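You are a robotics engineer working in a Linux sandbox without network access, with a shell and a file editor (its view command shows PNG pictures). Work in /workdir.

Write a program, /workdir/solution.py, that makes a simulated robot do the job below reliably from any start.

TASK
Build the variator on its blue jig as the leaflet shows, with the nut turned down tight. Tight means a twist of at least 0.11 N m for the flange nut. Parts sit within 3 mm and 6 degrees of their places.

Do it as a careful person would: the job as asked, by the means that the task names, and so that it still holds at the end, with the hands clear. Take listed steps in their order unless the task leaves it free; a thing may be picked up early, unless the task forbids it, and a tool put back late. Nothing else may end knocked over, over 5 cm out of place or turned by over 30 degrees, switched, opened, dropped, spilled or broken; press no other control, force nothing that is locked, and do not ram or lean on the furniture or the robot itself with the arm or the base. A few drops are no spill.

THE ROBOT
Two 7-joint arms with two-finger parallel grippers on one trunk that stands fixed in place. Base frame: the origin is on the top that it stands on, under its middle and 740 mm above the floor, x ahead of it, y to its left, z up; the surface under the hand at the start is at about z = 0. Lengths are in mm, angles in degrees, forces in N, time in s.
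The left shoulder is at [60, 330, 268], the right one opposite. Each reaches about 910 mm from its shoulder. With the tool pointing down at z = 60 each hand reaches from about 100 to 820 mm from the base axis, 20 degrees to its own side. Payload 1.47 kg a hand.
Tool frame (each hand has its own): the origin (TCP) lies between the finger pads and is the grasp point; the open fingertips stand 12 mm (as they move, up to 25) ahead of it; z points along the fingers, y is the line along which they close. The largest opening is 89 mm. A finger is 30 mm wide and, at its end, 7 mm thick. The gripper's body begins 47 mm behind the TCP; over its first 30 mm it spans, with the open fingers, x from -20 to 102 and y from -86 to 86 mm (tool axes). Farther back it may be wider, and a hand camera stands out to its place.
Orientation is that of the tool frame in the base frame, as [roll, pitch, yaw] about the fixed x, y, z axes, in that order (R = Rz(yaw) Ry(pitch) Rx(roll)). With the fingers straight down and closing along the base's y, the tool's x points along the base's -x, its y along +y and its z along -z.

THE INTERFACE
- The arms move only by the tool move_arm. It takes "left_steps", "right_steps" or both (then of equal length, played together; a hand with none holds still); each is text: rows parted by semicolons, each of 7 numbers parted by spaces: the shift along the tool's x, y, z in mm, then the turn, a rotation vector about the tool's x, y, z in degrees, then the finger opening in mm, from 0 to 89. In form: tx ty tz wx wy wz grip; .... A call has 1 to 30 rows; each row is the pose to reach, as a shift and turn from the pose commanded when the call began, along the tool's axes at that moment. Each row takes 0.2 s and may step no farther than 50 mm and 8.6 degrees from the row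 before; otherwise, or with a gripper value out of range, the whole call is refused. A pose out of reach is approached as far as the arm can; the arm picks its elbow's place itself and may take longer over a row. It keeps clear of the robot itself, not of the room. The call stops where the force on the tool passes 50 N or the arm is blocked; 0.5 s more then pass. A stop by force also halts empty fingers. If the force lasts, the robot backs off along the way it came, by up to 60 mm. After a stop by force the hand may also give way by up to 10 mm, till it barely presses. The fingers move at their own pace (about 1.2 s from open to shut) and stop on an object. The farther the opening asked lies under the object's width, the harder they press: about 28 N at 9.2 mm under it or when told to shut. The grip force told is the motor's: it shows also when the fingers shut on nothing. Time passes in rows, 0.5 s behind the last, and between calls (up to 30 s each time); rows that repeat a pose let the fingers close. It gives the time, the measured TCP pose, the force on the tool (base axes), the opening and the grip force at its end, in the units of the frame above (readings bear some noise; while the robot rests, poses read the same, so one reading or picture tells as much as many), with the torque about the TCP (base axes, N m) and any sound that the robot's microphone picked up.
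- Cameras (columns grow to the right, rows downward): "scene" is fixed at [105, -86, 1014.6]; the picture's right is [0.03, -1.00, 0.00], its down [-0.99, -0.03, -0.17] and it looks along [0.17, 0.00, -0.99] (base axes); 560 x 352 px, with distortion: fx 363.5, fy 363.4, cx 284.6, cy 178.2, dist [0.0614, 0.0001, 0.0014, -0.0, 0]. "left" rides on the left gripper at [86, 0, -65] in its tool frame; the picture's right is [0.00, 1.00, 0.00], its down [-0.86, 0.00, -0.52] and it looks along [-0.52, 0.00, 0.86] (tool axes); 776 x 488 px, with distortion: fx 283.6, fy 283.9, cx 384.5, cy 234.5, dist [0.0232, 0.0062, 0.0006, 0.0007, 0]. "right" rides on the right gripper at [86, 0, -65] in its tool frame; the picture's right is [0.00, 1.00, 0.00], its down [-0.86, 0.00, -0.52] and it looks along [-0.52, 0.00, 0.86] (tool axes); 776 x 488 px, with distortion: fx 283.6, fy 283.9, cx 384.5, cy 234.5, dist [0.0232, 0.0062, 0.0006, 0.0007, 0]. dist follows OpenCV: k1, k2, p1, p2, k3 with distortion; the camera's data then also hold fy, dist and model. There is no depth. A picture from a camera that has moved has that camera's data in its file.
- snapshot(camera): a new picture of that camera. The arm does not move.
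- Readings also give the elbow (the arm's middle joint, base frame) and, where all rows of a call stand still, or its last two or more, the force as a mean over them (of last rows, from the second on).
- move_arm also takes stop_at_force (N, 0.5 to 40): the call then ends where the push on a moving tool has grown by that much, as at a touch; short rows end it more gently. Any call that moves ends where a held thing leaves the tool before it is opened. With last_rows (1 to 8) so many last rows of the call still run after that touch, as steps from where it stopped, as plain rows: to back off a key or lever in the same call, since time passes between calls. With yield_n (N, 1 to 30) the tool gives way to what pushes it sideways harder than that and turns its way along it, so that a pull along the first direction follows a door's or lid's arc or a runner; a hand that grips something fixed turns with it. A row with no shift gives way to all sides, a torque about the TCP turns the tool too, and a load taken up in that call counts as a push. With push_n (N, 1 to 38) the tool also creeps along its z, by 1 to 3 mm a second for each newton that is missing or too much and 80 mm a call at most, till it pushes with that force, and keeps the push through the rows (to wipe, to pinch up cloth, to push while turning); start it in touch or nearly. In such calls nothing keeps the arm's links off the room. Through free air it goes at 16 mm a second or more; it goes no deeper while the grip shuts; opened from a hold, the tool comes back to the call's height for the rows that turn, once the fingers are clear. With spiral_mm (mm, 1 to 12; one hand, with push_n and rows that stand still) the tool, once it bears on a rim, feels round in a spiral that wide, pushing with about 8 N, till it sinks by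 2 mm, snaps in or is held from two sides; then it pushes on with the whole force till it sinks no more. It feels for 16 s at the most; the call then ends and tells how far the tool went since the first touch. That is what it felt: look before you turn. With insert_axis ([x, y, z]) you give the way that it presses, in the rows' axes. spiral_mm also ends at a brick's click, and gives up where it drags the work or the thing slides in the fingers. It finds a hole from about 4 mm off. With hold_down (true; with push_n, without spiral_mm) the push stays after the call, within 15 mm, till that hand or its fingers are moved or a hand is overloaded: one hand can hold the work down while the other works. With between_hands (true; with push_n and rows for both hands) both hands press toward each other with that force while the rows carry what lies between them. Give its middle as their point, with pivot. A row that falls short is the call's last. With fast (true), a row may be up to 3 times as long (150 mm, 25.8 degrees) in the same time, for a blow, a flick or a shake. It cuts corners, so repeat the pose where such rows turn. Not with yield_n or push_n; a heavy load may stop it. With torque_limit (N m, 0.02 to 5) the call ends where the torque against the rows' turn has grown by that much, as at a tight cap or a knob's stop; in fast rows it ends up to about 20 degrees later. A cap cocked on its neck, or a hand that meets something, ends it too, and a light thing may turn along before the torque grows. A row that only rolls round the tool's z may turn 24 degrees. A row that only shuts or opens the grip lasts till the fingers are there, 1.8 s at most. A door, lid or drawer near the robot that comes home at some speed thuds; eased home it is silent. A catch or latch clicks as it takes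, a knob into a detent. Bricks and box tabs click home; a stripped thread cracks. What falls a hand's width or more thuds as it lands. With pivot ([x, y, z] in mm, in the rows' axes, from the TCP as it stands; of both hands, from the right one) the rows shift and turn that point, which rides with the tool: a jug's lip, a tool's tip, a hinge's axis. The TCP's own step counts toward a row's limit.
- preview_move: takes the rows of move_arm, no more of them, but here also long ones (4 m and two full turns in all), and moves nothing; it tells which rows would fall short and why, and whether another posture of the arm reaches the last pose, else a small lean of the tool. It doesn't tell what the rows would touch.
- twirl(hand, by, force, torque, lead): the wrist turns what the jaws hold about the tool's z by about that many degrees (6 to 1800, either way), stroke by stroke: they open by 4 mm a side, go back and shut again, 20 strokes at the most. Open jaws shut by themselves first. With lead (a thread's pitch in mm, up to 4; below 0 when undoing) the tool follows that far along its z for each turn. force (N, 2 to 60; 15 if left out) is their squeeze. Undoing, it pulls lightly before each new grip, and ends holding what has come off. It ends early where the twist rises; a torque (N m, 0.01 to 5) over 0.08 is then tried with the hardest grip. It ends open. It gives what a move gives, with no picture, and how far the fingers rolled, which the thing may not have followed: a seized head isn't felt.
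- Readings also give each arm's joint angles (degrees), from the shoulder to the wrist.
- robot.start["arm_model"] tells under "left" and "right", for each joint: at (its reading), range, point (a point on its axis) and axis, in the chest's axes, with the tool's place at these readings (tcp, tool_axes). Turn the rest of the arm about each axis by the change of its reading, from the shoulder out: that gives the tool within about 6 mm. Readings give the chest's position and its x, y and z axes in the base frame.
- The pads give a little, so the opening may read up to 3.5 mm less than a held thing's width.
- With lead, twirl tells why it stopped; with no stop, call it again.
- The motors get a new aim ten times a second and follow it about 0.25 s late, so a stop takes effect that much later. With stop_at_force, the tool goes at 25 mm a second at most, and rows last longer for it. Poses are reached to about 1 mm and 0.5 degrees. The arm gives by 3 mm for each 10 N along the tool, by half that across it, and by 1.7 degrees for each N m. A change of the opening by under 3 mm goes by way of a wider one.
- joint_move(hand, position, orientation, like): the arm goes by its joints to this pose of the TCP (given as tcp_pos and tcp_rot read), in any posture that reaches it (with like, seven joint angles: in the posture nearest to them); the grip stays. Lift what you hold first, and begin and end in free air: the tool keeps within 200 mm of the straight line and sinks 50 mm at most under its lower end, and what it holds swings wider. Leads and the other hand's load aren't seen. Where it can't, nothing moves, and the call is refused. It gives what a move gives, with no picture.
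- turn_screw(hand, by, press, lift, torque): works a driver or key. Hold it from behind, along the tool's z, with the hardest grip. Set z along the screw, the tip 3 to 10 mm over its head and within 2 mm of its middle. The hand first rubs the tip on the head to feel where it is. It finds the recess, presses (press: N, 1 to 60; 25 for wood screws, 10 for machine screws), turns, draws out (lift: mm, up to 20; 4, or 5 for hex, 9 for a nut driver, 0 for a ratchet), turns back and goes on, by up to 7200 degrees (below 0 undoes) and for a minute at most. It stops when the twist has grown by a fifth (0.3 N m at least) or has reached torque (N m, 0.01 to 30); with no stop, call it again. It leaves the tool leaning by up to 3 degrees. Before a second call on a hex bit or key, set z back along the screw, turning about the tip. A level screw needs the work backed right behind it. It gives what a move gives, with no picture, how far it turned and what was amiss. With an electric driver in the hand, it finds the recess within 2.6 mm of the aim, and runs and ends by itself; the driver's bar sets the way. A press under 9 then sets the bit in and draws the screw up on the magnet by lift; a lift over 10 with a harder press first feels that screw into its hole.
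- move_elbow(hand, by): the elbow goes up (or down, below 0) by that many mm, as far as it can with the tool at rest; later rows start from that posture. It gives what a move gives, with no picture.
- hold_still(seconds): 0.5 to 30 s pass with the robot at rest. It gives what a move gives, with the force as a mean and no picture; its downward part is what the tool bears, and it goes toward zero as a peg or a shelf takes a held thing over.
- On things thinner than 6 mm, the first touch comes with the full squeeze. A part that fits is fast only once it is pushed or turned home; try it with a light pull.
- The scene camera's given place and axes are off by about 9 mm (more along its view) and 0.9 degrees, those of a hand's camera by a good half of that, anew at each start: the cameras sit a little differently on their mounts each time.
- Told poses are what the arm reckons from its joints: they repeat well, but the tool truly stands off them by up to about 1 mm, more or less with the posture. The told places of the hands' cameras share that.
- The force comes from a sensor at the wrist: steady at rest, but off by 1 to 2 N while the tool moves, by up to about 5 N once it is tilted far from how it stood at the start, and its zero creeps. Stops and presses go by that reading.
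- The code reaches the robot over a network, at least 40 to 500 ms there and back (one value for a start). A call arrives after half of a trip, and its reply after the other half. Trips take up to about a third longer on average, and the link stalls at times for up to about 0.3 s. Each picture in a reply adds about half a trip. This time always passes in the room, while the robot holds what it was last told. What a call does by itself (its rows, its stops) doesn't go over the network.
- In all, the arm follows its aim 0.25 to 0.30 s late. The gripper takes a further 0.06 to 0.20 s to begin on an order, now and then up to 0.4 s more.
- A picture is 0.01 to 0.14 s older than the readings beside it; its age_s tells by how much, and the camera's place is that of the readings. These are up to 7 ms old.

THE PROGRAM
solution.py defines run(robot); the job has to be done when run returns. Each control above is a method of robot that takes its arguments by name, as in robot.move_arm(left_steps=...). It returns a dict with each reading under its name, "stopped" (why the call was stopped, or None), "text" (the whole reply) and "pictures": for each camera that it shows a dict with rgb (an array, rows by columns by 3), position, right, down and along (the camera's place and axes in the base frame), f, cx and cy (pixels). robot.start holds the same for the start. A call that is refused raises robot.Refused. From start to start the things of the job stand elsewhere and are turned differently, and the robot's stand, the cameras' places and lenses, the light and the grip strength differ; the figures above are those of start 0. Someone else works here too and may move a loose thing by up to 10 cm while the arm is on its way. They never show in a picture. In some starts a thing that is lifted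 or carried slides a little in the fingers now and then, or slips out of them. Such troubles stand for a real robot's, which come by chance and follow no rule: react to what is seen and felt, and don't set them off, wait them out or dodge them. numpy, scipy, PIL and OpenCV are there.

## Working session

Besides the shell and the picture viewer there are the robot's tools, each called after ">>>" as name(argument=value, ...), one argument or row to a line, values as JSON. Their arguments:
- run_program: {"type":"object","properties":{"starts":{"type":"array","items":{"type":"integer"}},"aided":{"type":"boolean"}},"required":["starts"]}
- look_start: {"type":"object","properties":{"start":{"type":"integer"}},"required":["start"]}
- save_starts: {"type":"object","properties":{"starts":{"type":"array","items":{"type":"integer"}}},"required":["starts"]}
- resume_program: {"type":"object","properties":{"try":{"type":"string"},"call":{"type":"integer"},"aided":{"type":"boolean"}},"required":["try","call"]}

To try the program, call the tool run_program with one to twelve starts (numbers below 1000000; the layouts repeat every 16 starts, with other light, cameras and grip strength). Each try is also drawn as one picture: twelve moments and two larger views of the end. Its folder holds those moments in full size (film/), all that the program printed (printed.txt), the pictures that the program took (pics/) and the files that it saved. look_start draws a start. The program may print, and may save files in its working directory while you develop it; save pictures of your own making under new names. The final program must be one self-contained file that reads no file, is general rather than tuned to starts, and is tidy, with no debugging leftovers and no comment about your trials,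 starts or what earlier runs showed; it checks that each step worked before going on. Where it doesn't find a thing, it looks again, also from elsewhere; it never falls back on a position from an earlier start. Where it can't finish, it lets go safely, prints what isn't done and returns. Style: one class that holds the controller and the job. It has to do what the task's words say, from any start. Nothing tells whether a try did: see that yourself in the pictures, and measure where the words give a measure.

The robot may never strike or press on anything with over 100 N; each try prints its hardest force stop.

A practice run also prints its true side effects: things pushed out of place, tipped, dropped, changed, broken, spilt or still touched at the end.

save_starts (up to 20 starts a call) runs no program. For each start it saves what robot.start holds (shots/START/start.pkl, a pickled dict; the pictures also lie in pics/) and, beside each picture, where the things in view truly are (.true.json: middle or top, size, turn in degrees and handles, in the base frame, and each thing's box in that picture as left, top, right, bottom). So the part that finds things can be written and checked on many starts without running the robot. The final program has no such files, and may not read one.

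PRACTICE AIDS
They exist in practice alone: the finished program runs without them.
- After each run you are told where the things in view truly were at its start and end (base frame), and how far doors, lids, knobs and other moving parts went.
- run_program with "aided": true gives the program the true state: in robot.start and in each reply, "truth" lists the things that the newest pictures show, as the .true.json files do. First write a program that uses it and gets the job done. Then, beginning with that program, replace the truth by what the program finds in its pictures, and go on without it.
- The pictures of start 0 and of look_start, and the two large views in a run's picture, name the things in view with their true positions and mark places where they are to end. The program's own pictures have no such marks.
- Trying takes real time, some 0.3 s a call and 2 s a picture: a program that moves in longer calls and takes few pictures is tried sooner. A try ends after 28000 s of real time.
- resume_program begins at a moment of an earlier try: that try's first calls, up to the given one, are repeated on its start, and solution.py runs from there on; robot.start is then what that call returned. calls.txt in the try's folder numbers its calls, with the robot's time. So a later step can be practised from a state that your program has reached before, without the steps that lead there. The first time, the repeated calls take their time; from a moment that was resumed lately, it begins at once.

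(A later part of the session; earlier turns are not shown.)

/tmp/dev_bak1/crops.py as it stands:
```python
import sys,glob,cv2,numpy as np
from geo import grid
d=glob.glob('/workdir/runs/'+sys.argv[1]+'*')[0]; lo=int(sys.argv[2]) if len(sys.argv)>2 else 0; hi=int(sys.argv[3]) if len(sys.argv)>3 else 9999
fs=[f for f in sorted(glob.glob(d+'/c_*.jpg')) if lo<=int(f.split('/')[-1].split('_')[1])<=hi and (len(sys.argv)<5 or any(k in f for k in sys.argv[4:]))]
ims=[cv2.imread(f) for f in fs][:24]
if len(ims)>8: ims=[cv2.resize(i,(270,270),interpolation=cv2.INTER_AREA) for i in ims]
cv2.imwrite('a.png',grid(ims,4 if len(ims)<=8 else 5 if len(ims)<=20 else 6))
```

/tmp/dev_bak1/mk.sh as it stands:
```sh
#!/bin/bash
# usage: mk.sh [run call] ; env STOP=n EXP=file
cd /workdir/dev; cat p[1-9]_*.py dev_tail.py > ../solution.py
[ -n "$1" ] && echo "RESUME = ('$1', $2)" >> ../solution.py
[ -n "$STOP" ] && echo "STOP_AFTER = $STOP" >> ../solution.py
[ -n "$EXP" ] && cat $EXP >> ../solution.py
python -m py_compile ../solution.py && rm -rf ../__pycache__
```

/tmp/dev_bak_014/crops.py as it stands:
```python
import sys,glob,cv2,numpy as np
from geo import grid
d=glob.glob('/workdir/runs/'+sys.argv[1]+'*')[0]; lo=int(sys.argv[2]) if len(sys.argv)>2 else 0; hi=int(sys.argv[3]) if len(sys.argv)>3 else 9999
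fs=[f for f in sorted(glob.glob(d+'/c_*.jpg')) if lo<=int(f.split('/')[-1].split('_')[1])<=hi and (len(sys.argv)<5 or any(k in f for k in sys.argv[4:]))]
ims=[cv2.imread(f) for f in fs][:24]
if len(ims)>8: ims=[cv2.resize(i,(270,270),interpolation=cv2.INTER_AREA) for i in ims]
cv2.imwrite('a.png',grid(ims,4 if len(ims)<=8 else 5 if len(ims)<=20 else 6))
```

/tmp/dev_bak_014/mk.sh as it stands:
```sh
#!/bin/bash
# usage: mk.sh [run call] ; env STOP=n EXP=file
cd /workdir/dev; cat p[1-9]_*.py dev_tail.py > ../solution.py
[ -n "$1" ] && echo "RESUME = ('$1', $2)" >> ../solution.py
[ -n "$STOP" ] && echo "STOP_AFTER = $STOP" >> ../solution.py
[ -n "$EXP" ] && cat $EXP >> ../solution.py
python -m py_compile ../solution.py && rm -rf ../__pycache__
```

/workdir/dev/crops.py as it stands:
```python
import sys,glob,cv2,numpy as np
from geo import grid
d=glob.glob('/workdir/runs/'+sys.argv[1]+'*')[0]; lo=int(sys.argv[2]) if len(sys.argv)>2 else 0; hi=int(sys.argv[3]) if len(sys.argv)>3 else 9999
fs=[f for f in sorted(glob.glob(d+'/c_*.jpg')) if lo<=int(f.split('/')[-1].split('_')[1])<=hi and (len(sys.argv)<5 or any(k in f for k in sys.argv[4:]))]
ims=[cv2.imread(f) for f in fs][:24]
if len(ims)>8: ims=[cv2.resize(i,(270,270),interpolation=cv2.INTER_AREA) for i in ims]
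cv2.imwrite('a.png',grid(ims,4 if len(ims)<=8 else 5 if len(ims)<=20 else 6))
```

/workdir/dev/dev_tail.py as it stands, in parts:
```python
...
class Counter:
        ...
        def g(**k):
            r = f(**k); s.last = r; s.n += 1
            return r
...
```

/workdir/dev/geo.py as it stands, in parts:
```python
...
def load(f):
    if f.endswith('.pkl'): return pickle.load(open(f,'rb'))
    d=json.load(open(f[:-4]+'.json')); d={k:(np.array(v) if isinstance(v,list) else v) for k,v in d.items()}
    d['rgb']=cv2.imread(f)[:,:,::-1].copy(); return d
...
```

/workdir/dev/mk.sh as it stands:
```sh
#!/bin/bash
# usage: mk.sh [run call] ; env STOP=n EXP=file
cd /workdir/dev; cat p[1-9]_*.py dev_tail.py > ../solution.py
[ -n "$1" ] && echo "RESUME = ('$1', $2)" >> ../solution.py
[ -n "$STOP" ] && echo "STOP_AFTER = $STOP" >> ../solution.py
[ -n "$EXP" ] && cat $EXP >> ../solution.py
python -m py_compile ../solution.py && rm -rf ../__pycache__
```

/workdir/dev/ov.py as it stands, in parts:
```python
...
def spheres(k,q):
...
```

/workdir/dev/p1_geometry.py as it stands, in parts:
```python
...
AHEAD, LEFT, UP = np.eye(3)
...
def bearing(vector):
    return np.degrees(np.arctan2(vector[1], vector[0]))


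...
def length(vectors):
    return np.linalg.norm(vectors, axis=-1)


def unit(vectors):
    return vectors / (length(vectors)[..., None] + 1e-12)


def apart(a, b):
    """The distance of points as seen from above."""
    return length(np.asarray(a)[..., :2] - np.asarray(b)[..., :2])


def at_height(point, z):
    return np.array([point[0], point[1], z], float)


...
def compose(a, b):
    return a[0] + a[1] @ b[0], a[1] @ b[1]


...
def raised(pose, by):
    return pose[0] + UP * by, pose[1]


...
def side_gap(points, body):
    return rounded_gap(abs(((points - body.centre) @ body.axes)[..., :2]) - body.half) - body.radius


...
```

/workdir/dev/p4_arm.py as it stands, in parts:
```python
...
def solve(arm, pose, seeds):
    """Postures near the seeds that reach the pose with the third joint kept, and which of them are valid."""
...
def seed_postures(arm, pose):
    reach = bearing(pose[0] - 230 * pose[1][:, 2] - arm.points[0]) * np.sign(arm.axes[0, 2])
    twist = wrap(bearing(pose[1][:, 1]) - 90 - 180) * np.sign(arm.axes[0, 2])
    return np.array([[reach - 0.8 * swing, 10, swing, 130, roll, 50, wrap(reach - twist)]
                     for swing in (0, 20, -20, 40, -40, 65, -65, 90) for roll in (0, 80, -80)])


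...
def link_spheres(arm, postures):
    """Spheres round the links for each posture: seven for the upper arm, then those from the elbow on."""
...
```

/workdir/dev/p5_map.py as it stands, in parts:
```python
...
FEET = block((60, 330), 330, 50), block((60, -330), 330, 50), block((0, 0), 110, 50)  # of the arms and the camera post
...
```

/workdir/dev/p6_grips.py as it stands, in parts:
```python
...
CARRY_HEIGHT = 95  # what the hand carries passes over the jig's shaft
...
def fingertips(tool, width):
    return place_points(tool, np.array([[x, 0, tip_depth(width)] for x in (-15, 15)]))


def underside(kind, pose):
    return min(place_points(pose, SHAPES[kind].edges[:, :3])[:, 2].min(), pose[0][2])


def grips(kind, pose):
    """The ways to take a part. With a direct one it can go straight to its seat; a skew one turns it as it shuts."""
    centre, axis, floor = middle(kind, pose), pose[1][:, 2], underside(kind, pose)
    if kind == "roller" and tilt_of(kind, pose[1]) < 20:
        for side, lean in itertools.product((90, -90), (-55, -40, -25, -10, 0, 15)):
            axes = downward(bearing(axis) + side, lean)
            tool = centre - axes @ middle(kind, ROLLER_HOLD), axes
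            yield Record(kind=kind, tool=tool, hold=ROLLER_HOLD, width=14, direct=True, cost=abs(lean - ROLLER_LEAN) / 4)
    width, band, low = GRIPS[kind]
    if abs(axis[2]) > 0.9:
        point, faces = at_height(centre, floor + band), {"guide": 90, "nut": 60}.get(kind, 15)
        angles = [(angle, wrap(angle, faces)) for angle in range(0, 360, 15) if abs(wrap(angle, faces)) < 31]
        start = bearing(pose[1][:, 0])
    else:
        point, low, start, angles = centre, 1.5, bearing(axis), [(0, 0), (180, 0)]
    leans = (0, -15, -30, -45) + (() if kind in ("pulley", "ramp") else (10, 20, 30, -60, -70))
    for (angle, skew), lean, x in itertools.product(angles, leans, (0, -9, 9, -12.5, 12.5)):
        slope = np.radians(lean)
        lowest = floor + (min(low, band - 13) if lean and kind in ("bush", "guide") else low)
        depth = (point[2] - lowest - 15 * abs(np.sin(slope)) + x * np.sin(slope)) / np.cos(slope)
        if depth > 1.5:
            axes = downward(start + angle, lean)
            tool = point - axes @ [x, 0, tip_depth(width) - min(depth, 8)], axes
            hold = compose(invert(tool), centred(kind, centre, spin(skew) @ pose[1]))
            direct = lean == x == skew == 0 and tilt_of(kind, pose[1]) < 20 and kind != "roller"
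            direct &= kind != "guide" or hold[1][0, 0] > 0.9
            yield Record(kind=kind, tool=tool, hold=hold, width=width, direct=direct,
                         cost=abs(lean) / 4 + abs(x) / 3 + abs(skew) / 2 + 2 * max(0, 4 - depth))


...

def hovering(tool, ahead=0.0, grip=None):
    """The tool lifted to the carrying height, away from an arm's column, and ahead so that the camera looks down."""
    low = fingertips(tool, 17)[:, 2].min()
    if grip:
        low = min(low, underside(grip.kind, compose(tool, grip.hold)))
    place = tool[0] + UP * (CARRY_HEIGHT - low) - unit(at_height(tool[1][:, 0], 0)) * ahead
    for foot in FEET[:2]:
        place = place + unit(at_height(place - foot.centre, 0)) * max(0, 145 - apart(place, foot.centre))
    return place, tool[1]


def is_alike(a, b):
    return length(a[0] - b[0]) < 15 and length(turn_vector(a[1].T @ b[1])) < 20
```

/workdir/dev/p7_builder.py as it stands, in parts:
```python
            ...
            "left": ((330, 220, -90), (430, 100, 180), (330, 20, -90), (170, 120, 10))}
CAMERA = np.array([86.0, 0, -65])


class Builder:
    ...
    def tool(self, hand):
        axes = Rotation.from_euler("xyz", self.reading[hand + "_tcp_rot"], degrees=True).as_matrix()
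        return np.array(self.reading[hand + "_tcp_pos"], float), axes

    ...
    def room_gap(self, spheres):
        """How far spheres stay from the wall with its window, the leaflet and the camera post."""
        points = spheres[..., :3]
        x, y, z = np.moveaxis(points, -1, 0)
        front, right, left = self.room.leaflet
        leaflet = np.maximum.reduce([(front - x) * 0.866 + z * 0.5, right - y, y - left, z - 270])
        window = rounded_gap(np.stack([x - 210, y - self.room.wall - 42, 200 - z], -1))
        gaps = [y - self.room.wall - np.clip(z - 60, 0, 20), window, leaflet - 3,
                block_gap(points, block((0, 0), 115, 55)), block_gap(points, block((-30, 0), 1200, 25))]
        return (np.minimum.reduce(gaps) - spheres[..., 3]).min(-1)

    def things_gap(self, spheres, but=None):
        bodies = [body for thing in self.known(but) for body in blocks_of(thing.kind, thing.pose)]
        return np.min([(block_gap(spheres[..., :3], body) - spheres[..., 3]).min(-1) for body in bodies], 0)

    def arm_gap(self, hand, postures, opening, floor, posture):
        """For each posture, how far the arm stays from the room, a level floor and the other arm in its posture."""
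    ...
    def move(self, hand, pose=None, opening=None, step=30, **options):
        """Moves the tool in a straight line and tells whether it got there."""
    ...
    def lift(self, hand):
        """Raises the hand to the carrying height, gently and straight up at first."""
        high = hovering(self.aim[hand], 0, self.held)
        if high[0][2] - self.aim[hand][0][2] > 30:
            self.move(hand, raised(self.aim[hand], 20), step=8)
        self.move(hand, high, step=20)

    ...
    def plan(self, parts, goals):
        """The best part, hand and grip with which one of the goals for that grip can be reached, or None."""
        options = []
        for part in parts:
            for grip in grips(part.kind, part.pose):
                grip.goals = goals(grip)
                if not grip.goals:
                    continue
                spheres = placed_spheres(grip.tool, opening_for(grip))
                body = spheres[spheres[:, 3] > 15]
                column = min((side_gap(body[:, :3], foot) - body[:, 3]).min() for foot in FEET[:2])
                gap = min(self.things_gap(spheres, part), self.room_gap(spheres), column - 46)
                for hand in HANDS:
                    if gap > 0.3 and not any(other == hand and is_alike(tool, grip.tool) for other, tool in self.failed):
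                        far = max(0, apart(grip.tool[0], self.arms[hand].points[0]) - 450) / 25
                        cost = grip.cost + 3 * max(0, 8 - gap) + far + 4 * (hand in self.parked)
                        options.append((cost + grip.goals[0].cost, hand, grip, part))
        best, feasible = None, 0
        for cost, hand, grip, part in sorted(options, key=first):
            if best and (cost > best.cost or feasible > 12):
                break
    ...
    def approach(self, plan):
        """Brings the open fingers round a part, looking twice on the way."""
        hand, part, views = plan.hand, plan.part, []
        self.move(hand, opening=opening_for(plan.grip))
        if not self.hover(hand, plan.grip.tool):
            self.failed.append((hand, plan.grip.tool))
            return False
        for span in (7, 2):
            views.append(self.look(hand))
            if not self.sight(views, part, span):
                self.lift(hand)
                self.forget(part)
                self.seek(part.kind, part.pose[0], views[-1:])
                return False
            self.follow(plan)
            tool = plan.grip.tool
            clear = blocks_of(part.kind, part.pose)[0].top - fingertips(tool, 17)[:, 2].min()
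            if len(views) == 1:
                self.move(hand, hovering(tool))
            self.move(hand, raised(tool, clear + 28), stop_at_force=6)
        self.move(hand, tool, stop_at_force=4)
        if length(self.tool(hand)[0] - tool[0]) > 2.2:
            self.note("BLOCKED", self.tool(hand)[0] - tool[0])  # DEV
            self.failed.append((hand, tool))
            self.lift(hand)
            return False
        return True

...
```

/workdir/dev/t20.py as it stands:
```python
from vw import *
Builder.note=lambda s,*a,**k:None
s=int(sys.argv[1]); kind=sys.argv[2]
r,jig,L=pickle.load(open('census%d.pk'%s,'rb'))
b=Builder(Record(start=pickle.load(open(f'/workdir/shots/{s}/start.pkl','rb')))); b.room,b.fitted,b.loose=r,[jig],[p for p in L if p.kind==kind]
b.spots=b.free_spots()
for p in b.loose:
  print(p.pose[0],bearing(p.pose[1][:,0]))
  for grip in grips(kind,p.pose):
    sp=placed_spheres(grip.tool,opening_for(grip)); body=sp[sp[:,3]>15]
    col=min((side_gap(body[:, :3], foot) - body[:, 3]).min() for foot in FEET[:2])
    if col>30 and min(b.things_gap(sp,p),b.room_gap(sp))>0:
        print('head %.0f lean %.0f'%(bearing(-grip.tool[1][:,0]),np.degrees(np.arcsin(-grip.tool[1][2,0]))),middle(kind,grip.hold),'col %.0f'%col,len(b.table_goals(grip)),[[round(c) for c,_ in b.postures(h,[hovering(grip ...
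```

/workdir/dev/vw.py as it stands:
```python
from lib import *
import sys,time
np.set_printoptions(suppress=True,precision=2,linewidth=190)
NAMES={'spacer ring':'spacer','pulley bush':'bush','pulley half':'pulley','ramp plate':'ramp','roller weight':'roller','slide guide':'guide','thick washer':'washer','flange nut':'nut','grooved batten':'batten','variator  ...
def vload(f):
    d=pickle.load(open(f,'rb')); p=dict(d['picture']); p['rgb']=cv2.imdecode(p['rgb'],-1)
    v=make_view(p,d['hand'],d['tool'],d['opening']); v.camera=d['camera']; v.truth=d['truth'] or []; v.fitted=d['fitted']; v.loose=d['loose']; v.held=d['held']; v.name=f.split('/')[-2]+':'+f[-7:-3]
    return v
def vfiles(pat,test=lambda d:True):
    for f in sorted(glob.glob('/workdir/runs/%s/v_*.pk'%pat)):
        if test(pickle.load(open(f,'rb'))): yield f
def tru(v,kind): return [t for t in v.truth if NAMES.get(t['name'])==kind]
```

```bash
cd /workdir/dev; python - <<'E'
def sub(f,*pairs):
    s=open(f).read()
    for a,b in zip(pairs[::2],pairs[1::2]):
        assert s.count(a)==1,(f,a,s.count(a)); s=s.replace(a,b)
    open(f,'w').write(s)
sub('p6_grips.py',"        if depth > 1.5:\n","        if depth > (-1 if lean < -65 else 1.5):\n")
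sub('p7_builder.py','''                body = spheres[spheres[:, 3] > 15]
                column = min((side_gap(body[:, :3], foot) - body[:, 3]).min() for foot in FEET[:2])
                gap = min(self.things_gap(spheres, part), self.room_gap(spheres), column - 46)
''','''                column = min((side_gap(spheres[:, :3], foot) - spheres[:, 3]).min() for foot in FEET[:2])
                gap = min(self.things_gap(spheres, part), self.room_gap(spheres), column - SELF_MARGIN)
''','np.clip(z - 60, 0, 20)','np.clip(z - 60, 0, 12)',
'CAMERA = np.array([86.0, 0, -65])\n','CAMERA = np.array([86.0, 0, -65])\nSELF_MARGIN = 30  # the robot keeps its hands this far from its own columns\n')
sub('t20.py','body=sp[sp[:,3]>15]','body=sp','col>30','col>24')
E
python t20.py 1 nut; python - <<'E'
from vw import *
Builder.note=lambda s,*a,**k:None
r,jig,L=pickle.load(open('census1.pk','rb'))
b=Builder(Record(start=pickle.load(open(f'/workdir/shots/1/start.pkl','rb')))); b.room,b.fitted,b.loose=r,[jig],[p for p in L if p.kind=='nut']
p=b.loose[0]; arm=b.arms['right']
for grip in grips('nut',p.pose):
    if abs(bearing(-grip.tool[1][:,0])+43)<3 and grip.tool[1][2,0]>0.9:
        for pose in (hovering(grip.tool),grip.tool):
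            q,ok=solve(arm,pose,seed_postures(arm,pose)); q=q[ok]; print(pose[0]); 
            if len(q):
                S=link_spheres(arm,q); g=b.room_gap(S); k=g.argmax(); print(len(q),q[k],g[k],b.arm_gap('right',q,28,-100,b.rest['left']).max()); print(S[k][-6:].round())
E
```

```text
[ 122.14 -390.93    0.  ] 16.56523327457762
head -58 lean -70 [-11.35  -0.    26.75] col 28 15 [[], []]
head -43 lean -70 [-11.35   0.    26.75] col 32 15 [[], []]
head -28 lean -70 [-11.35   0.    26.75] col 27 15 [[17], []]
[ 163.89 -431.16  117.82]
12 [ 22.23  33.12 -65.   137.36  14.01 101.45 155.86] -11.076412966902922 -11.076412966902922
[[ 307. -473.  342.   58.]
 [ 377. -521.  246.   50.]
 [ 296. -583.  288.   50.]
 [ 336. -552.  267.   50.]
 [ 328. -586.  200.   50.]
 [ 293. -554.  183.   50.]]
[ 137.58 -405.54   26.31]
18 [ 34.79  73.84 -65.   138.77  41.41 105.23 128.69] 14.538569986676862 14.538569986676862
[[ 331. -413.  211.   58.]
 [ 369. -496.  115.   50.]
 [ 301. -526.  196.   50.]
 [ 335. -511.  155.   50.]
 [ 301. -560.  108.   50.]
 [ 267. -528.   91.   50.]]
[ 163.76 -431.29  117.82]
12 [ 22.2   33.12 -65.   137.37  13.99 101.44 155.84] -11.20965960900719 -11.20965960900719
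[[ 307. -473.  342.   58.]
 [ 376. -521.  246.   50.]
 [ 296. -583.  288.   50.]
 [ 336. -552.  267.   50.]
 [ 327. -586.  200.   50.]
 [ 293. -554.  183.   50.]]
[ 130.98 -399.29   26.73]
18 [ 36.3   74.02 -65.   140.48  42.08 105.09 128.1 ] 20.791083488165214 20.791083488165214
[[ 326. -406.  210.   58.]
 [ 363. -490.  115.   50.]
 [ 295. -519.  196.   50.]
 [ 329. -504.  155.   50.]
 [ 295. -554.  109.   50.]
 [ 260. -522.   92.   50.]]
```

```bash
cd /workdir/dev; sed -i 's/max(0, 145 - apart(place, foot.centre))/max(0, 118 - apart(place, foot.centre))/' p6_grips.py; python t20.py 1 nut; ./mk.sh 014_start1 471
```

```text
[ 122.14 -390.93    0.  ] 16.56523327457762
head -58 lean -70 [-11.35  -0.    26.75] col 28 15 [[], []]
head -43 lean -70 [-11.35   0.    26.75] col 32 15 [[34], []]
head -28 lean -70 [-11.35   0.    26.75] col 27 15 [[17], []]
```

>>> resume_program(
  try="014_start1",
  call=471,
  aided=true,
)

```text
start 1: the program ran to its end; ended at 1318 s after 266 calls; force stops 0; side effects: none; picture: runs/019_start1/film.png
truly, at the start (base frame, mm): spacer ring middle [197.0, -294.0, 3.0], turned 86.0 degrees; pulley bush middle [383.0, -44.0, 20.0], turned 125.0 degrees; pulley half middle [444.0, -141.0, 17.0], turned -161.0 degrees; ramp plate middle [355.0, 173.0, 11.0], turned 81.0 degrees; roller weight middle [436.0, -493.0, 9.0], turned 13.0 degrees; roller weight middle [287.0, -98.0, 17.0], turned 64.0 degrees; roller weight middle [406.0, -266.0, 9.0], turned 134.0 degrees; roller weight middle [462.0, -428.0, 7.0], turned -120.0 degrees; roller weight middle [295.0, -241.0, 9.0], turned 97.0 degrees; roller weight middle [397.0, 47.0, 9.0], turned 178.0 degrees; slide guide middle [396.0, -324.0, 9.0],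 turned -90.0 degrees; slide guide middle [162.0, -175.0, 9.0], turned -111.0 degrees; slide guide middle [192.0, -82.0, 9.0], turned -64.0 degrees; thick washer middle [186.0, 32.0, 2.0], turned 110.0 degrees; grooved batten middle [337.0, -410.0, 7.0], turned -88.0 degrees; variator leaflet middle [639.0, -145.0, 133.0], turned -90.0 degrees
truly, at the end (base frame, mm): pulley half middle [300.0, -145.0, 39.0], turned 151.0 degrees; ramp plate middle [300.0, -144.0, 54.0], turned 30.0 degrees; slide guide middle [318.0, -112.0, 49.0], turned 61.0 degrees; slide guide middle [262.0, -145.0, 49.0], turned -177.0 degrees; slide guide middle [319.0, -176.0, 49.0], turned -59.0 degrees; thick washer middle [300.0, -145.0, 67.0], turned 120.0 degrees; flange nut middle [122.0, -393.0, 7.0], turned 77.0 degrees; reed valve middle [420.0, 375.0, 31.0], turned -90.0 degrees; head washer middle [350.0, 374.0, 15.0], turned -90.0 degrees; head washer middle [310.0, 374.0, 15.0], turned -90.0 degrees; sleeve nut middle [350.0, 328.0, 18.0], turned -39.0 degrees; sleeve nut middle [310.0, 328.0, 18.0], turned -56.0 degrees; head washer middle [270.0, 374.0, 15.0], turned -90.0 degrees; short spark plug middle [420.0, 295.0, 45.0], turned -90.0 degrees; sleeve nut middle [270.0, 328.0, 18.0], turned -73.0 degrees; head washer middle [230.0, 374.0, 15.0], turned -90.0 degrees
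486 880s BLOCKED [0.85 -0.16 42.91]
488 883s OUT OF REACH nut
512 926s SEEK nut 8
537 974s SEEK nut 8 [121.77 -391.04 6.50] [0.00 0.00 1.00] 0.67
552 995s BLOCKED [0.52 -0.29 39.84]
554 997s OUT OF REACH nut
579 1039s SEEK nut 8
603 1086s SEEK nut 8 [121.67 -390.88 6.50] [0.00 0.00 1.00] 0.68
619 1108s BLOCKED [0.73 -0.47 41.39]
621 1112s OUT OF REACH nut
645 1155s SEEK nut 8
669 1202s SEEK nut 8 [121.94 -390.97 6.50] [0.00 0.00 1.00] 0.66
685 1224s BLOCKED [0.46 -0.65 39.03]
687 1226s OUT OF REACH nut
712 1268s SEEK nut 8
736 1314s SEEK nut 8 [121.86 -391.05 6.50] [0.00 0.00 1.00] 0.68
Stopped: the nut does not get to its place. Not done: nut.
fitted 14 t 1318.5 calls 737 MB 264
```

```bash
cd /workdir/dev; head -24 ../runs/019_start1/log.txt | cut -c1-260; python crops.py 019_start1 0 490
```

```text
471 860s checkpoint 14
471 860s PLAN nut table_goals right 104.60 [137.89 -405.13 26.31] -42.11 -70.00
472 863s mv right [400.00 -340.00 380.00] [0.20 -0.30 0.00] [-0.20 -0.40 0.70] 27.60 None
473 865s jm left [-15 -39 0 134 0 85 -15] [-14 -39 -0 134 -0 85 -14] None
474 866s jm right [2 -18 -10 120 1 90 22] [2 -18 -9 120 2 90 22] None
475 868s jm right [6 -11 -19 124 3 92 45] [5 -11 -18 124 3 91 45] None
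476 869s jm right [10 -4 -28 128 4 93 68] [0 -4 -19 128 5 93 68] None
477 870s jm right [13 3 -37 132 6 94 92] [11 4 -35 132 6 94 91] None
478 871s jm right [17 10 -47 136 8 95 115] [15 10 -45 136 7 96 115] None
479 873s jm right [21 18 -56 140 9 97 138] [20 18 -56 139 9 97 138] None
480 874s jm right [24 25 -65 143 11 98 161] [25 25 -66 143 11 98 161] None
481 874s sight nut [121.99 -390.61 6.50] 17.70 0.75
482 875s mv right [144.95 -411.90 117.82] [-0.25 0.10 0.28] [-1.90 1.30 2.50] 27.60 None
483 878s mv right [137.71 -404.92 63.82] [0.59 -0.88 5.48] [-2.00 1.30 2.50] 27.60 None
484 878s sight nut [121.89 -391.15 6.68] 17.03 0.72
485 879s mv right [137.45 -405.64 63.99] [0.85 -0.16 5.41] [-2.00 1.30 2.60] 27.60 None
486 880s mv right [137.45 -405.64 26.49] [0.85 -0.16 42.91] [-1.90 1.30 2.50] 27.60 None
486 880s BLOCKED [0.85 -0.16 42.91]
487 882s mv right [138.30 -405.80 89.40] [-0.10 0.30 0.10] [-1.80 1.40 2.40] 27.60 None
488 883s mv right [144.78 -412.07 117.78] [-0.48 0.47 -0.08] [-2.00 1.40 2.20] 27.60 None
488 883s OUT OF REACH nut
489 887s jm right [27 -7 -61 149 15 94 111] [25 -7 -59 149 15 94 110] None
490 889s jm right [13 -38 0 153 -16 70 109] [12 -38 0 153 -15 70 109] None
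492 892s jm right [23 -40 0 158 -8 49 28] [23 -40 0 158 -8 49 28] None
```

View /workdir/dev/a.png

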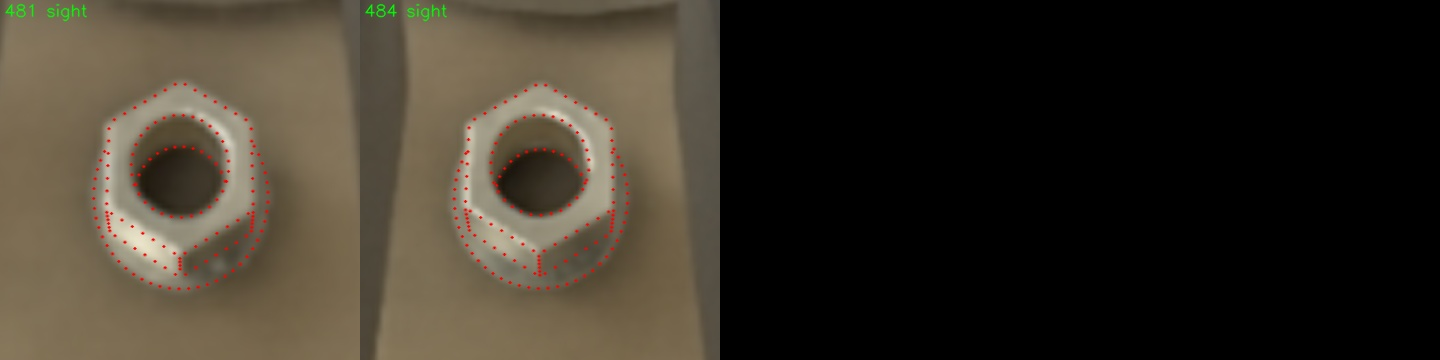

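```bash
cd /workdir/dev; python - <<'E'
def sub(f,*pairs):
    s=open(f).read()
    for a,b in zip(pairs[::2],pairs[1::2]):
        assert s.count(a)==1,(f,a,s.count(a)); s=s.replace(a,b)
    open(f,'w').write(s)
s=open('p6_grips.py').read()
old=s[s.index('def hovering'):s.index('def is_alike')]
sub('p6_grips.py',old,'''def aloof(tool):
    """The tool drawn back along its fingers' plane if it is close to an arm's column."""
    outward = min((at_height(tool[0] - foot.centre, 0) for foot in FEET[:2]), key=length)
    back = unit(at_height(tool[1][:, 0], 0))
    return tool[0] + back * np.sign(back @ outward) * max(0, 118 - length(outward)), tool[1]


def hovering(tool, ahead=0.0, grip=None):
    """The tool lifted to the carrying height, and moved ahead so that the camera looks down on what it left."""
    low = fingertips(tool, 17)[:, 2].min()
    if grip:
        low = min(low, underside(grip.kind, compose(tool, grip.hold)))
    return aloof((tool[0] + UP * (CARRY_HEIGHT - low) - unit(at_height(tool[1][:, 0], 0)) * ahead, tool[1]))


''')
sub('p7_builder.py','raised(self.aim[hand], 20), step=8','raised(aloof(self.aim[hand]), 20), step=8',
'''            self.move(hand, raised(tool, clear + 28), stop_at_force=6)
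        self.move(hand, tool, stop_at_force=4)
''','''            self.move(hand, raised(aloof(tool), clear + 28), stop_at_force=6)
        if self.move(hand, aloof(tool), stop_at_force=4) and apart(aloof(tool)[0], tool[0]):
            self.move(hand, tool, step=3, stop_at_force=4)
''')
E
./mk.sh 014_start1 471
```

```text
(no output)
```

>>> resume_program(
  try="014_start1",
  call=471,
)

```text
start 1: the program ran to its end; ended at 1095 s after 54 calls; force stops 0; side effects: none; picture: runs/020_start1/film.png
truly, at the start (base frame, mm): spacer ring middle [197.0, -294.0, 3.0], turned 86.0 degrees; pulley bush middle [383.0, -44.0, 20.0], turned 125.0 degrees; pulley half middle [444.0, -141.0, 17.0], turned -161.0 degrees; ramp plate middle [355.0, 173.0, 11.0], turned 81.0 degrees; roller weight middle [436.0, -493.0, 9.0], turned 13.0 degrees; roller weight middle [287.0, -98.0, 17.0], turned 64.0 degrees; roller weight middle [406.0, -266.0, 9.0], turned 134.0 degrees; roller weight middle [462.0, -428.0, 7.0], turned -120.0 degrees; roller weight middle [295.0, -241.0, 9.0], turned 97.0 degrees; roller weight middle [397.0, 47.0, 9.0], turned 178.0 degrees; slide guide middle [396.0, -324.0, 9.0], turned -90.0 degrees; slide guide middle [162.0, -175.0, 9.0], turned -111.0 degrees; slide guide middle [192.0, -82.0, 9.0], turned -64.0 degrees; thick washer middle [186.0, 32.0, 2.0], turned 110.0 degrees; grooved batten middle [337.0, -410.0, 7.0], turned -88.0 degrees; variator leaflet middle [639.0, -145.0, 133.0], turned -90.0 degrees
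truly, at the end (base frame, mm): pulley half middle [300.0, -145.0, 38.0], turned 151.0 degrees; ramp plate middle [300.0, -144.0, 54.0], turned 30.0 degrees; slide guide middle [318.0, -112.0, 49.0], turned 61.0 degrees; slide guide middle [262.0, -145.0, 49.0], turned -177.0 degrees; slide guide middle [319.0, -176.0, 49.0], turned -59.0 degrees; thick washer middle [300.0, -145.0, 67.0], turned 120.0 degrees; flange nut middle [300.0, -145.0, 75.0], turned -178.0 degrees; reed valve middle [420.0, 375.0, 31.0], turned -90.0 degrees; head washer middle [350.0, 374.0, 15.0], turned -90.0 degrees; head washer middle [310.0, 374.0, 15.0], turned -90.0 degrees; sleeve nut middle [350.0, 328.0, 18.0], turned -39.0 degrees; sleeve nut middle [310.0, 328.0, 18.0], turned -56.0 degrees; head washer middle [270.0, 374.0, 15.0], turned -90.0 degrees; short spark plug middle [420.0, 295.0, 45.0], turned -90.0 degrees; sleeve nut middle [270.0, 328.0, 18.0], turned -73.0 degrees; head washer middle [230.0, 374.0, 15.0], turned -90.0 degrees
The variator is built and its nut is tight.
fitted 15 t 1094.5 calls 525 MB 146
```

```bash
cd /workdir/dev; ./mk.sh
```

```text
(no output)
```

>>> run_program(
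  starts=[5,6,7,9,12,14,15,18],
  aided=true,
)

```text
start 5: the program ran to its end; ended at 730 s after 391 calls; force stops 0; side effects: none; picture: runs/021_start5/film.png
truly, at the start (base frame, mm): spacer ring middle [282.0, 24.0, 3.0], turned -137.0 degrees; pulley bush middle [399.0, -204.0, 20.0], turned -51.0 degrees; pulley half middle [115.0, 109.0, 17.0], turned 173.0 degrees; ramp plate middle [460.0, 42.0, 11.0], turned 20.0 degrees; roller weight middle [471.0, -431.0, 9.0], turned -108.0 degrees; roller weight middle [244.0, -213.0, 9.0], turned -5.0 degrees; roller weight middle [385.0, -403.0, 9.0], turned 158.0 degrees; roller weight middle [370.0, -16.0, 9.0], turned 70.0 degrees; roller weight middle [217.0, -248.0, 9.0], turned 28.0 degrees; roller weight middle [421.0, -301.0, 9.0], turned 47.0 degrees; slide guide middle [215.0, -136.0, 9.0], turned 71.0 degrees; slide guide middle [498.0, -216.0, 9.0], turned -33.0 degrees; slide guide middle [446.0, -242.0, 9.0], turned 97.0 degrees; thick washer middle [133.0, -143.0, 2.0], turned 120.0 degrees; flange nut middle [503.0, -43.0, 7.0], turned -6.0 degrees; variator leaflet middle [643.0, -220.0, 133.0], turned -90.0 degrees
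truly, at the end (base frame, mm): pulley half middle [300.0, -145.0, 38.0], turned 152.0 degrees; ramp plate middle [300.0, -145.0, 54.0], turned 32.0 degrees; slide guide middle [262.0, -147.0, 49.0], turned -178.0 degrees; slide guide middle [319.0, -176.0, 49.0], turned -59.0 degrees; slide guide middle [317.0, -112.0, 49.0], turned 62.0 degrees; thick washer middle [299.0, -145.0, 67.0], turned 140.0 degrees; flange nut middle [300.0, -145.0, 75.0], turned -13.0 degrees; reed valve middle [420.0, 375.0, 31.0], turned -90.0 degrees; head washer middle [350.0, 374.0, 15.0], turned -90.0 degrees; head washer middle [310.0, 374.0, 15.0], turned -90.0 degrees; sleeve nut middle [350.0, 328.0, 18.0], turned -39.0 degrees; sleeve nut middle [310.0, 328.0, 18.0], turned -56.0 degrees; head washer middle [270.0, 374.0, 15.0], turned -90.0 degrees; short spark plug middle [420.0, 295.0, 45.0], turned -90.0 degrees; sleeve nut middle [270.0, 328.0, 18.0], turned -73.0 degrees; head washer middle [230.0, 374.0, 15.0], turned -90.0 degrees
55 102s SEEK bush 1 [446.31 -156.85 20.00] [0.00 0.00 1.00] 0.92
59 106s SEEK bush 1 [458.48 -143.49 20.00] [0.00 0.00 1.00] 0.95
362 541s SPIRAL washer -1.60
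The variator is built and its nut is tight.
fitted 15 t 730.3 calls 391 MB 288

start 6: the program ran to its end; ended at 9 s after 4 calls; force stops 0; side effects: none; picture: runs/021_start6/film.png
truly, at the start (base frame, mm): spacer ring middle [117.0, -44.0, 3.0], turned 131.0 degrees; pulley bush middle [348.0, -159.0, 20.0], turned 130.0 degrees; pulley half middle [86.0, 188.0, 17.0], turned -128.0 degrees; ramp plate middle [409.0, 94.0, 11.0], turned -111.0 degrees; roller weight middle [297.0, 27.0, 9.0], turned -29.0 degrees; roller weight middle [394.0, -139.0, 9.0], turned 100.0 degrees; roller weight middle [117.0, -155.0, 9.0], turned 51.0 degrees; roller weight middle [385.0, -231.0, 9.0], turned -54.0 degrees; roller weight middle [212.0, 24.0, 9.0], turned -21.0 degrees; roller weight middle [230.0, -151.0, 17.0], turned -140.0 degrees; slide guide middle [303.0, -234.0, 9.0], turned 45.0 degrees; slide guide middle [324.0, -267.0, 9.0], turned -80.0 degrees; slide guide middle [300.0, -182.0, 9.0], turned -75.0 degrees; thick washer middle [105.0, 14.0, 2.0], turned 6.0 degrees; flange nut middle [148.0, -252.0, 7.0], turned 29.0 degrees; variator leaflet middle [594.0, -90.0, 133.0], turned -90.0 degrees
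truly, at the end (base frame, mm): spacer ring middle [117.0, -44.0, 3.0], turned 131.0 degrees; pulley bush middle [348.0, -159.0, 20.0], turned 130.0 degrees; pulley half middle [86.0, 188.0, 17.0], turned -128.0 degrees; ramp plate middle [409.0, 94.0, 11.0], turned -111.0 degrees; roller weight middle [297.0, 27.0, 9.0], turned -29.0 degrees; roller weight middle [394.0, -139.0, 9.0], turned 100.0 degrees; roller weight middle [117.0, -155.0, 9.0], turned 51.0 degrees; roller weight middle [385.0, -231.0, 9.0], turned -54.0 degrees; roller weight middle [212.0, 24.0, 9.0], turned -21.0 degrees; roller weight middle [230.0, -151.0, 17.0], turned -140.0 degrees; slide guide middle [303.0, -234.0, 9.0], turned 45.0 degrees; slide guide middle [324.0, -267.0, 9.0], turned -80.0 degrees; slide guide middle [300.0, -182.0, 9.0], turned -75.0 degrees; thick washer middle [105.0, 14.0, 2.0], turned 6.0 degrees; flange nut middle [148.0, -252.0, 7.0], turned 29.0 degrees; short spark plug middle [370.0, 345.0, 45.0], turned -90.0 degrees
Stopped: the jig is not found. Not done: spacer, bush, pulley, roller, roller, roller, roller, roller, roller, ramp, guide, guide, guide, washer, nut.
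fitted -1 t 9.4 calls 4 MB 158

start 7: the program ran to its end; ended at 10 s after 4 calls; force stops 0; side effects: none; picture: runs/021_start7/film.png
truly, at the start (base frame, mm): spacer ring middle [118.0, 58.0, 3.0], turned 12.0 degrees; pulley bush middle [330.0, -35.0, 20.0], turned 178.0 degrees; pulley half middle [282.0, 204.0, 17.0], turned -152.0 degrees; ramp plate middle [426.0, 63.0, 11.0], turned 4.0 degrees; roller weight middle [430.0, -70.0, 9.0], turned 138.0 degrees; roller weight middle [289.0, -388.0, 9.0], turned -118.0 degrees; roller weight middle [278.0, -28.0, 17.0], turned -81.0 degrees; roller weight middle [296.0, -100.0, 9.0], turned -109.0 degrees; roller weight middle [189.0, -299.0, 9.0], turned -7.0 degrees; roller weight middle [103.0, -156.0, 9.0], turned 59.0 degrees; slide guide middle [130.0, -5.0, 9.0], turned -58.0 degrees; slide guide middle [367.0, -85.0, 9.0], turned 174.0 degrees; slide guide middle [219.0, -179.0, 9.0], turned -49.0 degrees; thick washer middle [414.0, -327.0, 2.0], turned -56.0 degrees; flange nut middle [10.0, -176.0, 7.0], turned -153.0 degrees; grooved batten middle [290.0, -230.0, 7.0], turned -90.0 degrees
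truly, at the end (base frame, mm): spacer ring middle [118.0, 58.0, 3.0], turned 12.0 degrees; pulley bush middle [330.0, -35.0, 20.0], turned 178.0 degrees; pulley half middle [282.0, 204.0, 17.0], turned -152.0 degrees; ramp plate middle [426.0, 63.0, 11.0], turned 4.0 degrees; roller weight middle [430.0, -70.0, 9.0], turned 138.0 degrees; roller weight middle [289.0, -388.0, 9.0], turned -118.0 degrees; roller weight middle [278.0, -28.0, 17.0], turned -81.0 degrees; roller weight middle [296.0, -100.0, 9.0], turned -109.0 degrees; roller weight middle [189.0, -299.0, 9.0], turned -7.0 degrees; roller weight middle [103.0, -156.0, 9.0], turned 59.0 degrees; slide guide middle [130.0, -5.0, 9.0], turned -58.0 degrees; slide guide middle [367.0, -85.0, 9.0], turned 174.0 degrees; slide guide middle [219.0, -179.0, 9.0], turned -49.0 degrees; thick washer middle [414.0, -327.0, 2.0], turned -56.0 degrees; flange nut middle [10.0, -176.0, 7.0], turned -153.0 degrees; short spark plug middle [370.0, 445.0, 45.0], turned -90.0 degrees
Stopped: the jig is not found. Not done: spacer, bush, pulley, roller, roller, roller, roller, roller, roller, ramp, guide, guide, guide, washer, nut.
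fitted -1 t 9.9 calls 4 MB 158

start 9: the program ran to its end; ended at 15 s after 5 calls; force stops 0; side effects: none; picture: runs/021_start9/film.png
truly, at the start (base frame, mm): spacer ring middle [194.0, -160.0, 3.0], turned -118.0 degrees; pulley bush middle [431.0, 76.0, 20.0], turned -161.0 degrees; pulley half middle [181.0, 134.0, 17.0], turned 143.0 degrees; ramp plate middle [444.0, 222.0, 11.0], turned 117.0 degrees; roller weight middle [182.0, -10.0, 9.0], turned 5.0 degrees; roller weight middle [204.0, -153.0, 15.0], turned -121.0 degrees; roller weight middle [448.0, -37.0, 9.0], turned -50.0 degrees; roller weight middle [402.0, -29.0, 9.0], turned 33.0 degrees; roller weight middle [391.0, -91.0, 9.0], turned -141.0 degrees; roller weight middle [331.0, -196.0, 9.0], turned -22.0 degrees; slide guide middle [160.0, -352.0, 9.0], turned 61.0 degrees; slide guide middle [472.0, -109.0, 9.0], turned 12.0 degrees; slide guide middle [495.0, 14.0, 9.0], turned -165.0 degrees; thick washer middle [487.0, -179.0, 2.0], turned 22.0 degrees; flange nut middle [310.0, -143.0, 7.0], turned 73.0 degrees; short spark plug middle [420.0, 395.0, 45.0], turned -90.0 degrees
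truly, at the end (base frame, mm): spacer ring middle [194.0, -160.0, 3.0], turned -118.0 degrees; pulley bush middle [431.0, 76.0, 20.0], turned -161.0 degrees; pulley half middle [181.0, 134.0, 17.0], turned 143.0 degrees; ramp plate middle [444.0, 222.0, 11.0], turned 117.0 degrees; roller weight middle [182.0, -10.0, 9.0], turned 5.0 degrees; roller weight middle [204.0, -153.0, 15.0], turned -121.0 degrees; roller weight middle [448.0, -37.0, 9.0], turned -50.0 degrees; roller weight middle [402.0, -29.0, 9.0], turned 33.0 degrees; roller weight middle [391.0, -91.0, 9.0], turned -141.0 degrees; roller weight middle [331.0, -196.0, 9.0], turned -22.0 degrees; slide guide middle [160.0, -352.0, 9.0], turned 61.0 degrees; slide guide middle [472.0, -109.0, 9.0], turned 12.0 degrees; slide guide middle [495.0, 14.0, 9.0], turned -165.0 degrees; thick washer middle [487.0, -179.0, 2.0], turned 22.0 degrees; flange nut middle [310.0, -143.0, 7.0], turned 73.0 degrees; short spark plug middle [420.0, 395.0, 45.0], turned -90.0 degrees
Stopped: the jig is not found. Not done: spacer, bush, pulley, roller, roller, roller, roller, roller, roller, ramp, guide, guide, guide, washer, nut.
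fitted -1 t 15.3 calls 5 MB 158

start 12: the program ran to its end; ended at 17 s after 7 calls; force stops 0; side effects: none; picture: runs/021_start12/film.png
truly, at the start (base frame, mm): spacer ring middle [233.0, -179.0, 3.0], turned 93.0 degrees; pulley bush middle [368.0, 88.0, 20.0], turned -16.0 degrees; pulley half middle [294.0, 261.0, 17.0], turned -174.0 degrees; ramp plate middle [450.0, -145.0, 11.0], turned 7.0 degrees; roller weight middle [250.0, 60.0, 9.0], turned 138.0 degrees; roller weight middle [209.0, -36.0, 9.0], turned -160.0 degrees; roller weight middle [229.0, -99.0, 9.0], turned 73.0 degrees; roller weight middle [385.0, -56.0, 9.0], turned -180.0 degrees; roller weight middle [313.0, -25.0, 17.0], turned -40.0 degrees; roller weight middle [476.0, 1.0, 9.0], turned 58.0 degrees; slide guide middle [180.0, -340.0, 9.0], turned 115.0 degrees; slide guide middle [421.0, -432.0, 9.0], turned -36.0 degrees; slide guide middle [166.0, -14.0, 9.0], turned -173.0 degrees; thick washer middle [312.0, -226.0, 2.0], turned -13.0 degrees; flange nut middle [488.0, -271.0, 7.0], turned 115.0 degrees; grooved batten middle [340.0, -280.0, 7.0], turned -90.0 degrees
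truly, at the end (base frame, mm): spacer ring middle [233.0, -179.0, 3.0], turned 93.0 degrees; pulley bush middle [368.0, 88.0, 20.0], turned -16.0 degrees; pulley half middle [294.0, 261.0, 17.0], turned -174.0 degrees; ramp plate middle [450.0, -145.0, 11.0], turned 7.0 degrees; roller weight middle [250.0, 60.0, 9.0], turned 138.0 degrees; roller weight middle [209.0, -36.0, 9.0], turned -160.0 degrees; roller weight middle [229.0, -99.0, 9.0], turned 73.0 degrees; roller weight middle [385.0, -56.0, 9.0], turned -180.0 degrees; roller weight middle [313.0, -25.0, 17.0], turned -40.0 degrees; roller weight middle [476.0, 1.0, 9.0], turned 58.0 degrees; slide guide middle [180.0, -340.0, 9.0], turned 115.0 degrees; slide guide middle [421.0, -432.0, 9.0], turned -36.0 degrees; slide guide middle [166.0, -14.0, 9.0], turned -173.0 degrees; thick washer middle [312.0, -226.0, 2.0], turned -13.0 degrees; flange nut middle [488.0, -271.0, 7.0], turned 115.0 degrees; short spark plug middle [420.0, 395.0, 45.0], turned -90.0 degrees
Stopped: the jig is not found. Not done: spacer, bush, pulley, roller, roller, roller, roller, roller, roller, ramp, guide, guide, guide, washer, nut.
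fitted -1 t 17.0 calls 7 MB 177

start 14: the program ran to its end; ended at 13 s after 5 calls; force stops 0; side effects: none; picture: runs/021_start14/film.png
truly, at the start (base frame, mm): spacer ring middle [283.0, -203.0, 3.0], turned 119.0 degrees; pulley bush middle [327.0, 106.0, 20.0], turned 30.0 degrees; pulley half middle [122.0, 167.0, 17.0], turned 4.0 degrees; ramp plate middle [409.0, 260.0, 11.0], turned 97.0 degrees; roller weight middle [324.0, -26.0, 17.0], turned -43.0 degrees; roller weight middle [196.0, -294.0, 9.0], turned 129.0 degrees; roller weight middle [250.0, 64.0, 9.0], turned -168.0 degrees; roller weight middle [509.0, -313.0, 9.0], turned 38.0 degrees; roller weight middle [331.0, -345.0, 9.0], turned -114.0 degrees; roller weight middle [353.0, 57.0, 9.0], turned 98.0 degrees; slide guide middle [223.0, 17.0, 9.0], turned 18.0 degrees; slide guide middle [393.0, 6.0, 9.0], turned -32.0 degrees; slide guide middle [365.0, -394.0, 9.0], turned 14.0 degrees; thick washer middle [398.0, -61.0, 2.0], turned 154.0 degrees; flange nut middle [469.0, 29.0, 7.0], turned -71.0 degrees; grooved batten middle [340.0, -280.0, 7.0], turned -90.0 degrees
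truly, at the end (base frame, mm): spacer ring middle [283.0, -203.0, 3.0], turned 119.0 degrees; pulley bush middle [327.0, 106.0, 20.0], turned 30.0 degrees; pulley half middle [122.0, 167.0, 17.0], turned 4.0 degrees; ramp plate middle [409.0, 260.0, 11.0], turned 97.0 degrees; roller weight middle [324.0, -26.0, 17.0], turned -43.0 degrees; roller weight middle [196.0, -294.0, 9.0], turned 129.0 degrees; roller weight middle [250.0, 64.0, 9.0], turned -168.0 degrees; roller weight middle [509.0, -313.0, 9.0], turned 38.0 degrees; roller weight middle [331.0, -345.0, 9.0], turned -114.0 degrees; roller weight middle [353.0, 57.0, 9.0], turned 98.0 degrees; slide guide middle [223.0, 17.0, 9.0], turned 18.0 degrees; slide guide middle [393.0, 6.0, 9.0], turned -32.0 degrees; slide guide middle [365.0, -394.0, 9.0], turned 14.0 degrees; thick washer middle [398.0, -61.0, 2.0], turned 154.0 degrees; flange nut middle [469.0, 29.0, 7.0], turned -71.0 degrees; short spark plug middle [420.0, 395.0, 45.0], turned -90.0 degrees
Stopped: the jig is not found. Not done: spacer, bush, pulley, roller, roller, roller, roller, roller, roller, ramp, guide, guide, guide, washer, nut.
fitted -1 t 13.4 calls 5 MB 158

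start 15: the program ran to its end; ended at 10 s after 4 calls; force stops 0; side effects: none; picture: runs/021_start15/film.png
truly, at the start (base frame, mm): spacer ring middle [87.0, -122.0, 3.0], turned -35.0 degrees; pulley bush middle [373.0, -172.0, 20.0], turned -20.0 degrees; pulley half middle [291.0, 199.0, 17.0], turned -13.0 degrees; ramp plate middle [432.0, 50.0, 11.0], turned 149.0 degrees; roller weight middle [329.0, -370.0, 9.0], turned -8.0 degrees; roller weight middle [429.0, -86.0, 9.0], turned -136.0 degrees; roller weight middle [227.0, -406.0, 9.0], turned 93.0 degrees; roller weight middle [456.0, -49.0, 9.0], turned 95.0 degrees; roller weight middle [400.0, -323.0, 9.0], turned -160.0 degrees; roller weight middle [307.0, -226.0, 7.0], turned 17.0 degrees; slide guide middle [153.0, -21.0, 9.0], turned -90.0 degrees; slide guide middle [469.0, -151.0, 9.0], turned -125.0 degrees; slide guide middle [115.0, -40.0, 9.0], turned -140.0 degrees; thick washer middle [94.0, -199.0, 2.0], turned 1.0 degrees; flange nut middle [439.0, -380.0, 7.0], turned 64.0 degrees; variator leaflet middle [624.0, -103.0, 133.0], turned -86.0 degrees
truly, at the end (base frame, mm): spacer ring middle [87.0, -122.0, 3.0], turned -35.0 degrees; pulley bush middle [373.0, -172.0, 20.0], turned -20.0 degrees; pulley half middle [291.0, 199.0, 17.0], turned -13.0 degrees; ramp plate middle [432.0, 50.0, 11.0], turned 149.0 degrees; roller weight middle [329.0, -370.0, 9.0], turned -8.0 degrees; roller weight middle [429.0, -86.0, 9.0], turned -136.0 degrees; roller weight middle [227.0, -406.0, 9.0], turned 93.0 degrees; roller weight middle [456.0, -49.0, 9.0], turned 95.0 degrees; roller weight middle [400.0, -323.0, 9.0], turned -160.0 degrees; roller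 weight middle [307.0, -226.0, 7.0], turned 17.0 degrees; slide guide middle [153.0, -21.0, 9.0], turned -90.0 degrees; slide guide middle [469.0, -151.0, 9.0], turned -125.0 degrees; slide guide middle [115.0, -40.0, 9.0], turned -140.0 degrees; thick washer middle [94.0, -199.0, 2.0], turned 1.0 degrees; flange nut middle [439.0, -380.0, 7.0], turned 64.0 degrees; short spark plug middle [420.0, 395.0, 45.0], turned -90.0 degrees
Stopped: the jig is not found. Not done: spacer, bush, pulley, roller, roller, roller, roller, roller, roller, ramp, guide, guide, guide, washer, nut.
fitted -1 t 10.3 calls 4 MB 158

start 18: the program ran to its end; ended at 15 s after 5 calls; force stops 0; side effects: none; picture: runs/021_start18/film.png
truly, at the start (base frame, mm): spacer ring middle [163.0, 148.0, 3.0], turned 108.0 degrees; pulley bush middle [411.0, -86.0, 20.0], turned -126.0 degrees; pulley half middle [278.0, 126.0, 17.0], turned -92.0 degrees; ramp plate middle [320.0, 258.0, 11.0], turned -140.0 degrees; roller weight middle [339.0, 4.0, 17.0], turned -27.0 degrees; roller weight middle [470.0, -220.0, 9.0], turned -55.0 degrees; roller weight middle [333.0, -198.0, 9.0], turned -4.0 degrees; roller weight middle [322.0, -372.0, 9.0], turned 65.0 degrees; roller weight middle [261.0, -161.0, 9.0], turned -10.0 degrees; roller weight middle [488.0, -305.0, 9.0], turned 36.0 degrees; slide guide middle [482.0, -94.0, 9.0], turned 138.0 degrees; slide guide middle [369.0, -227.0, 9.0], turned 22.0 degrees; slide guide middle [380.0, 39.0, 9.0], turned -163.0 degrees; thick washer middle [415.0, -202.0, 2.0], turned -92.0 degrees; variator leaflet middle [626.0, -58.0, 133.0], turned -90.0 degrees; grooved batten middle [340.0, -280.0, 7.0], turned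 -90.0 degrees
truly, at the end (base frame, mm): spacer ring middle [163.0, 148.0, 3.0], turned 108.0 degrees; pulley bush middle [411.0, -86.0, 20.0], turned -126.0 degrees; pulley half middle [278.0, 126.0, 17.0], turned -92.0 degrees; ramp plate middle [320.0, 258.0, 11.0], turned -140.0 degrees; roller weight middle [339.0, 4.0, 17.0], turned -27.0 degrees; roller weight middle [470.0, -220.0, 9.0], turned -55.0 degrees; roller weight middle [333.0, -198.0, 9.0], turned -4.0 degrees; roller weight middle [322.0, -372.0, 9.0], turned 65.0 degrees; roller weight middle [261.0, -161.0, 9.0], turned -10.0 degrees; roller weight middle [488.0, -305.0, 9.0], turned 36.0 degrees; slide guide middle [482.0, -94.0, 9.0], turned 138.0 degrees; slide guide middle [369.0, -227.0, 9.0], turned 22.0 degrees; slide guide middle [380.0, 39.0, 9.0], turned -163.0 degrees; thick washer middle [415.0, -202.0, 2.0], turned -92.0 degrees; flange nut middle [175.0, -146.0, 7.0], turned 1.0 degrees; short spark plug middle [420.0, 395.0, 45.0], turned -90.0 degrees
Stopped: the jig is not found. Not done: spacer, bush, pulley, roller, roller, roller, roller, roller, roller, ramp, guide, guide, guide, washer, nut.
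fitted -1 t 15.0 calls 5 MB 158
```

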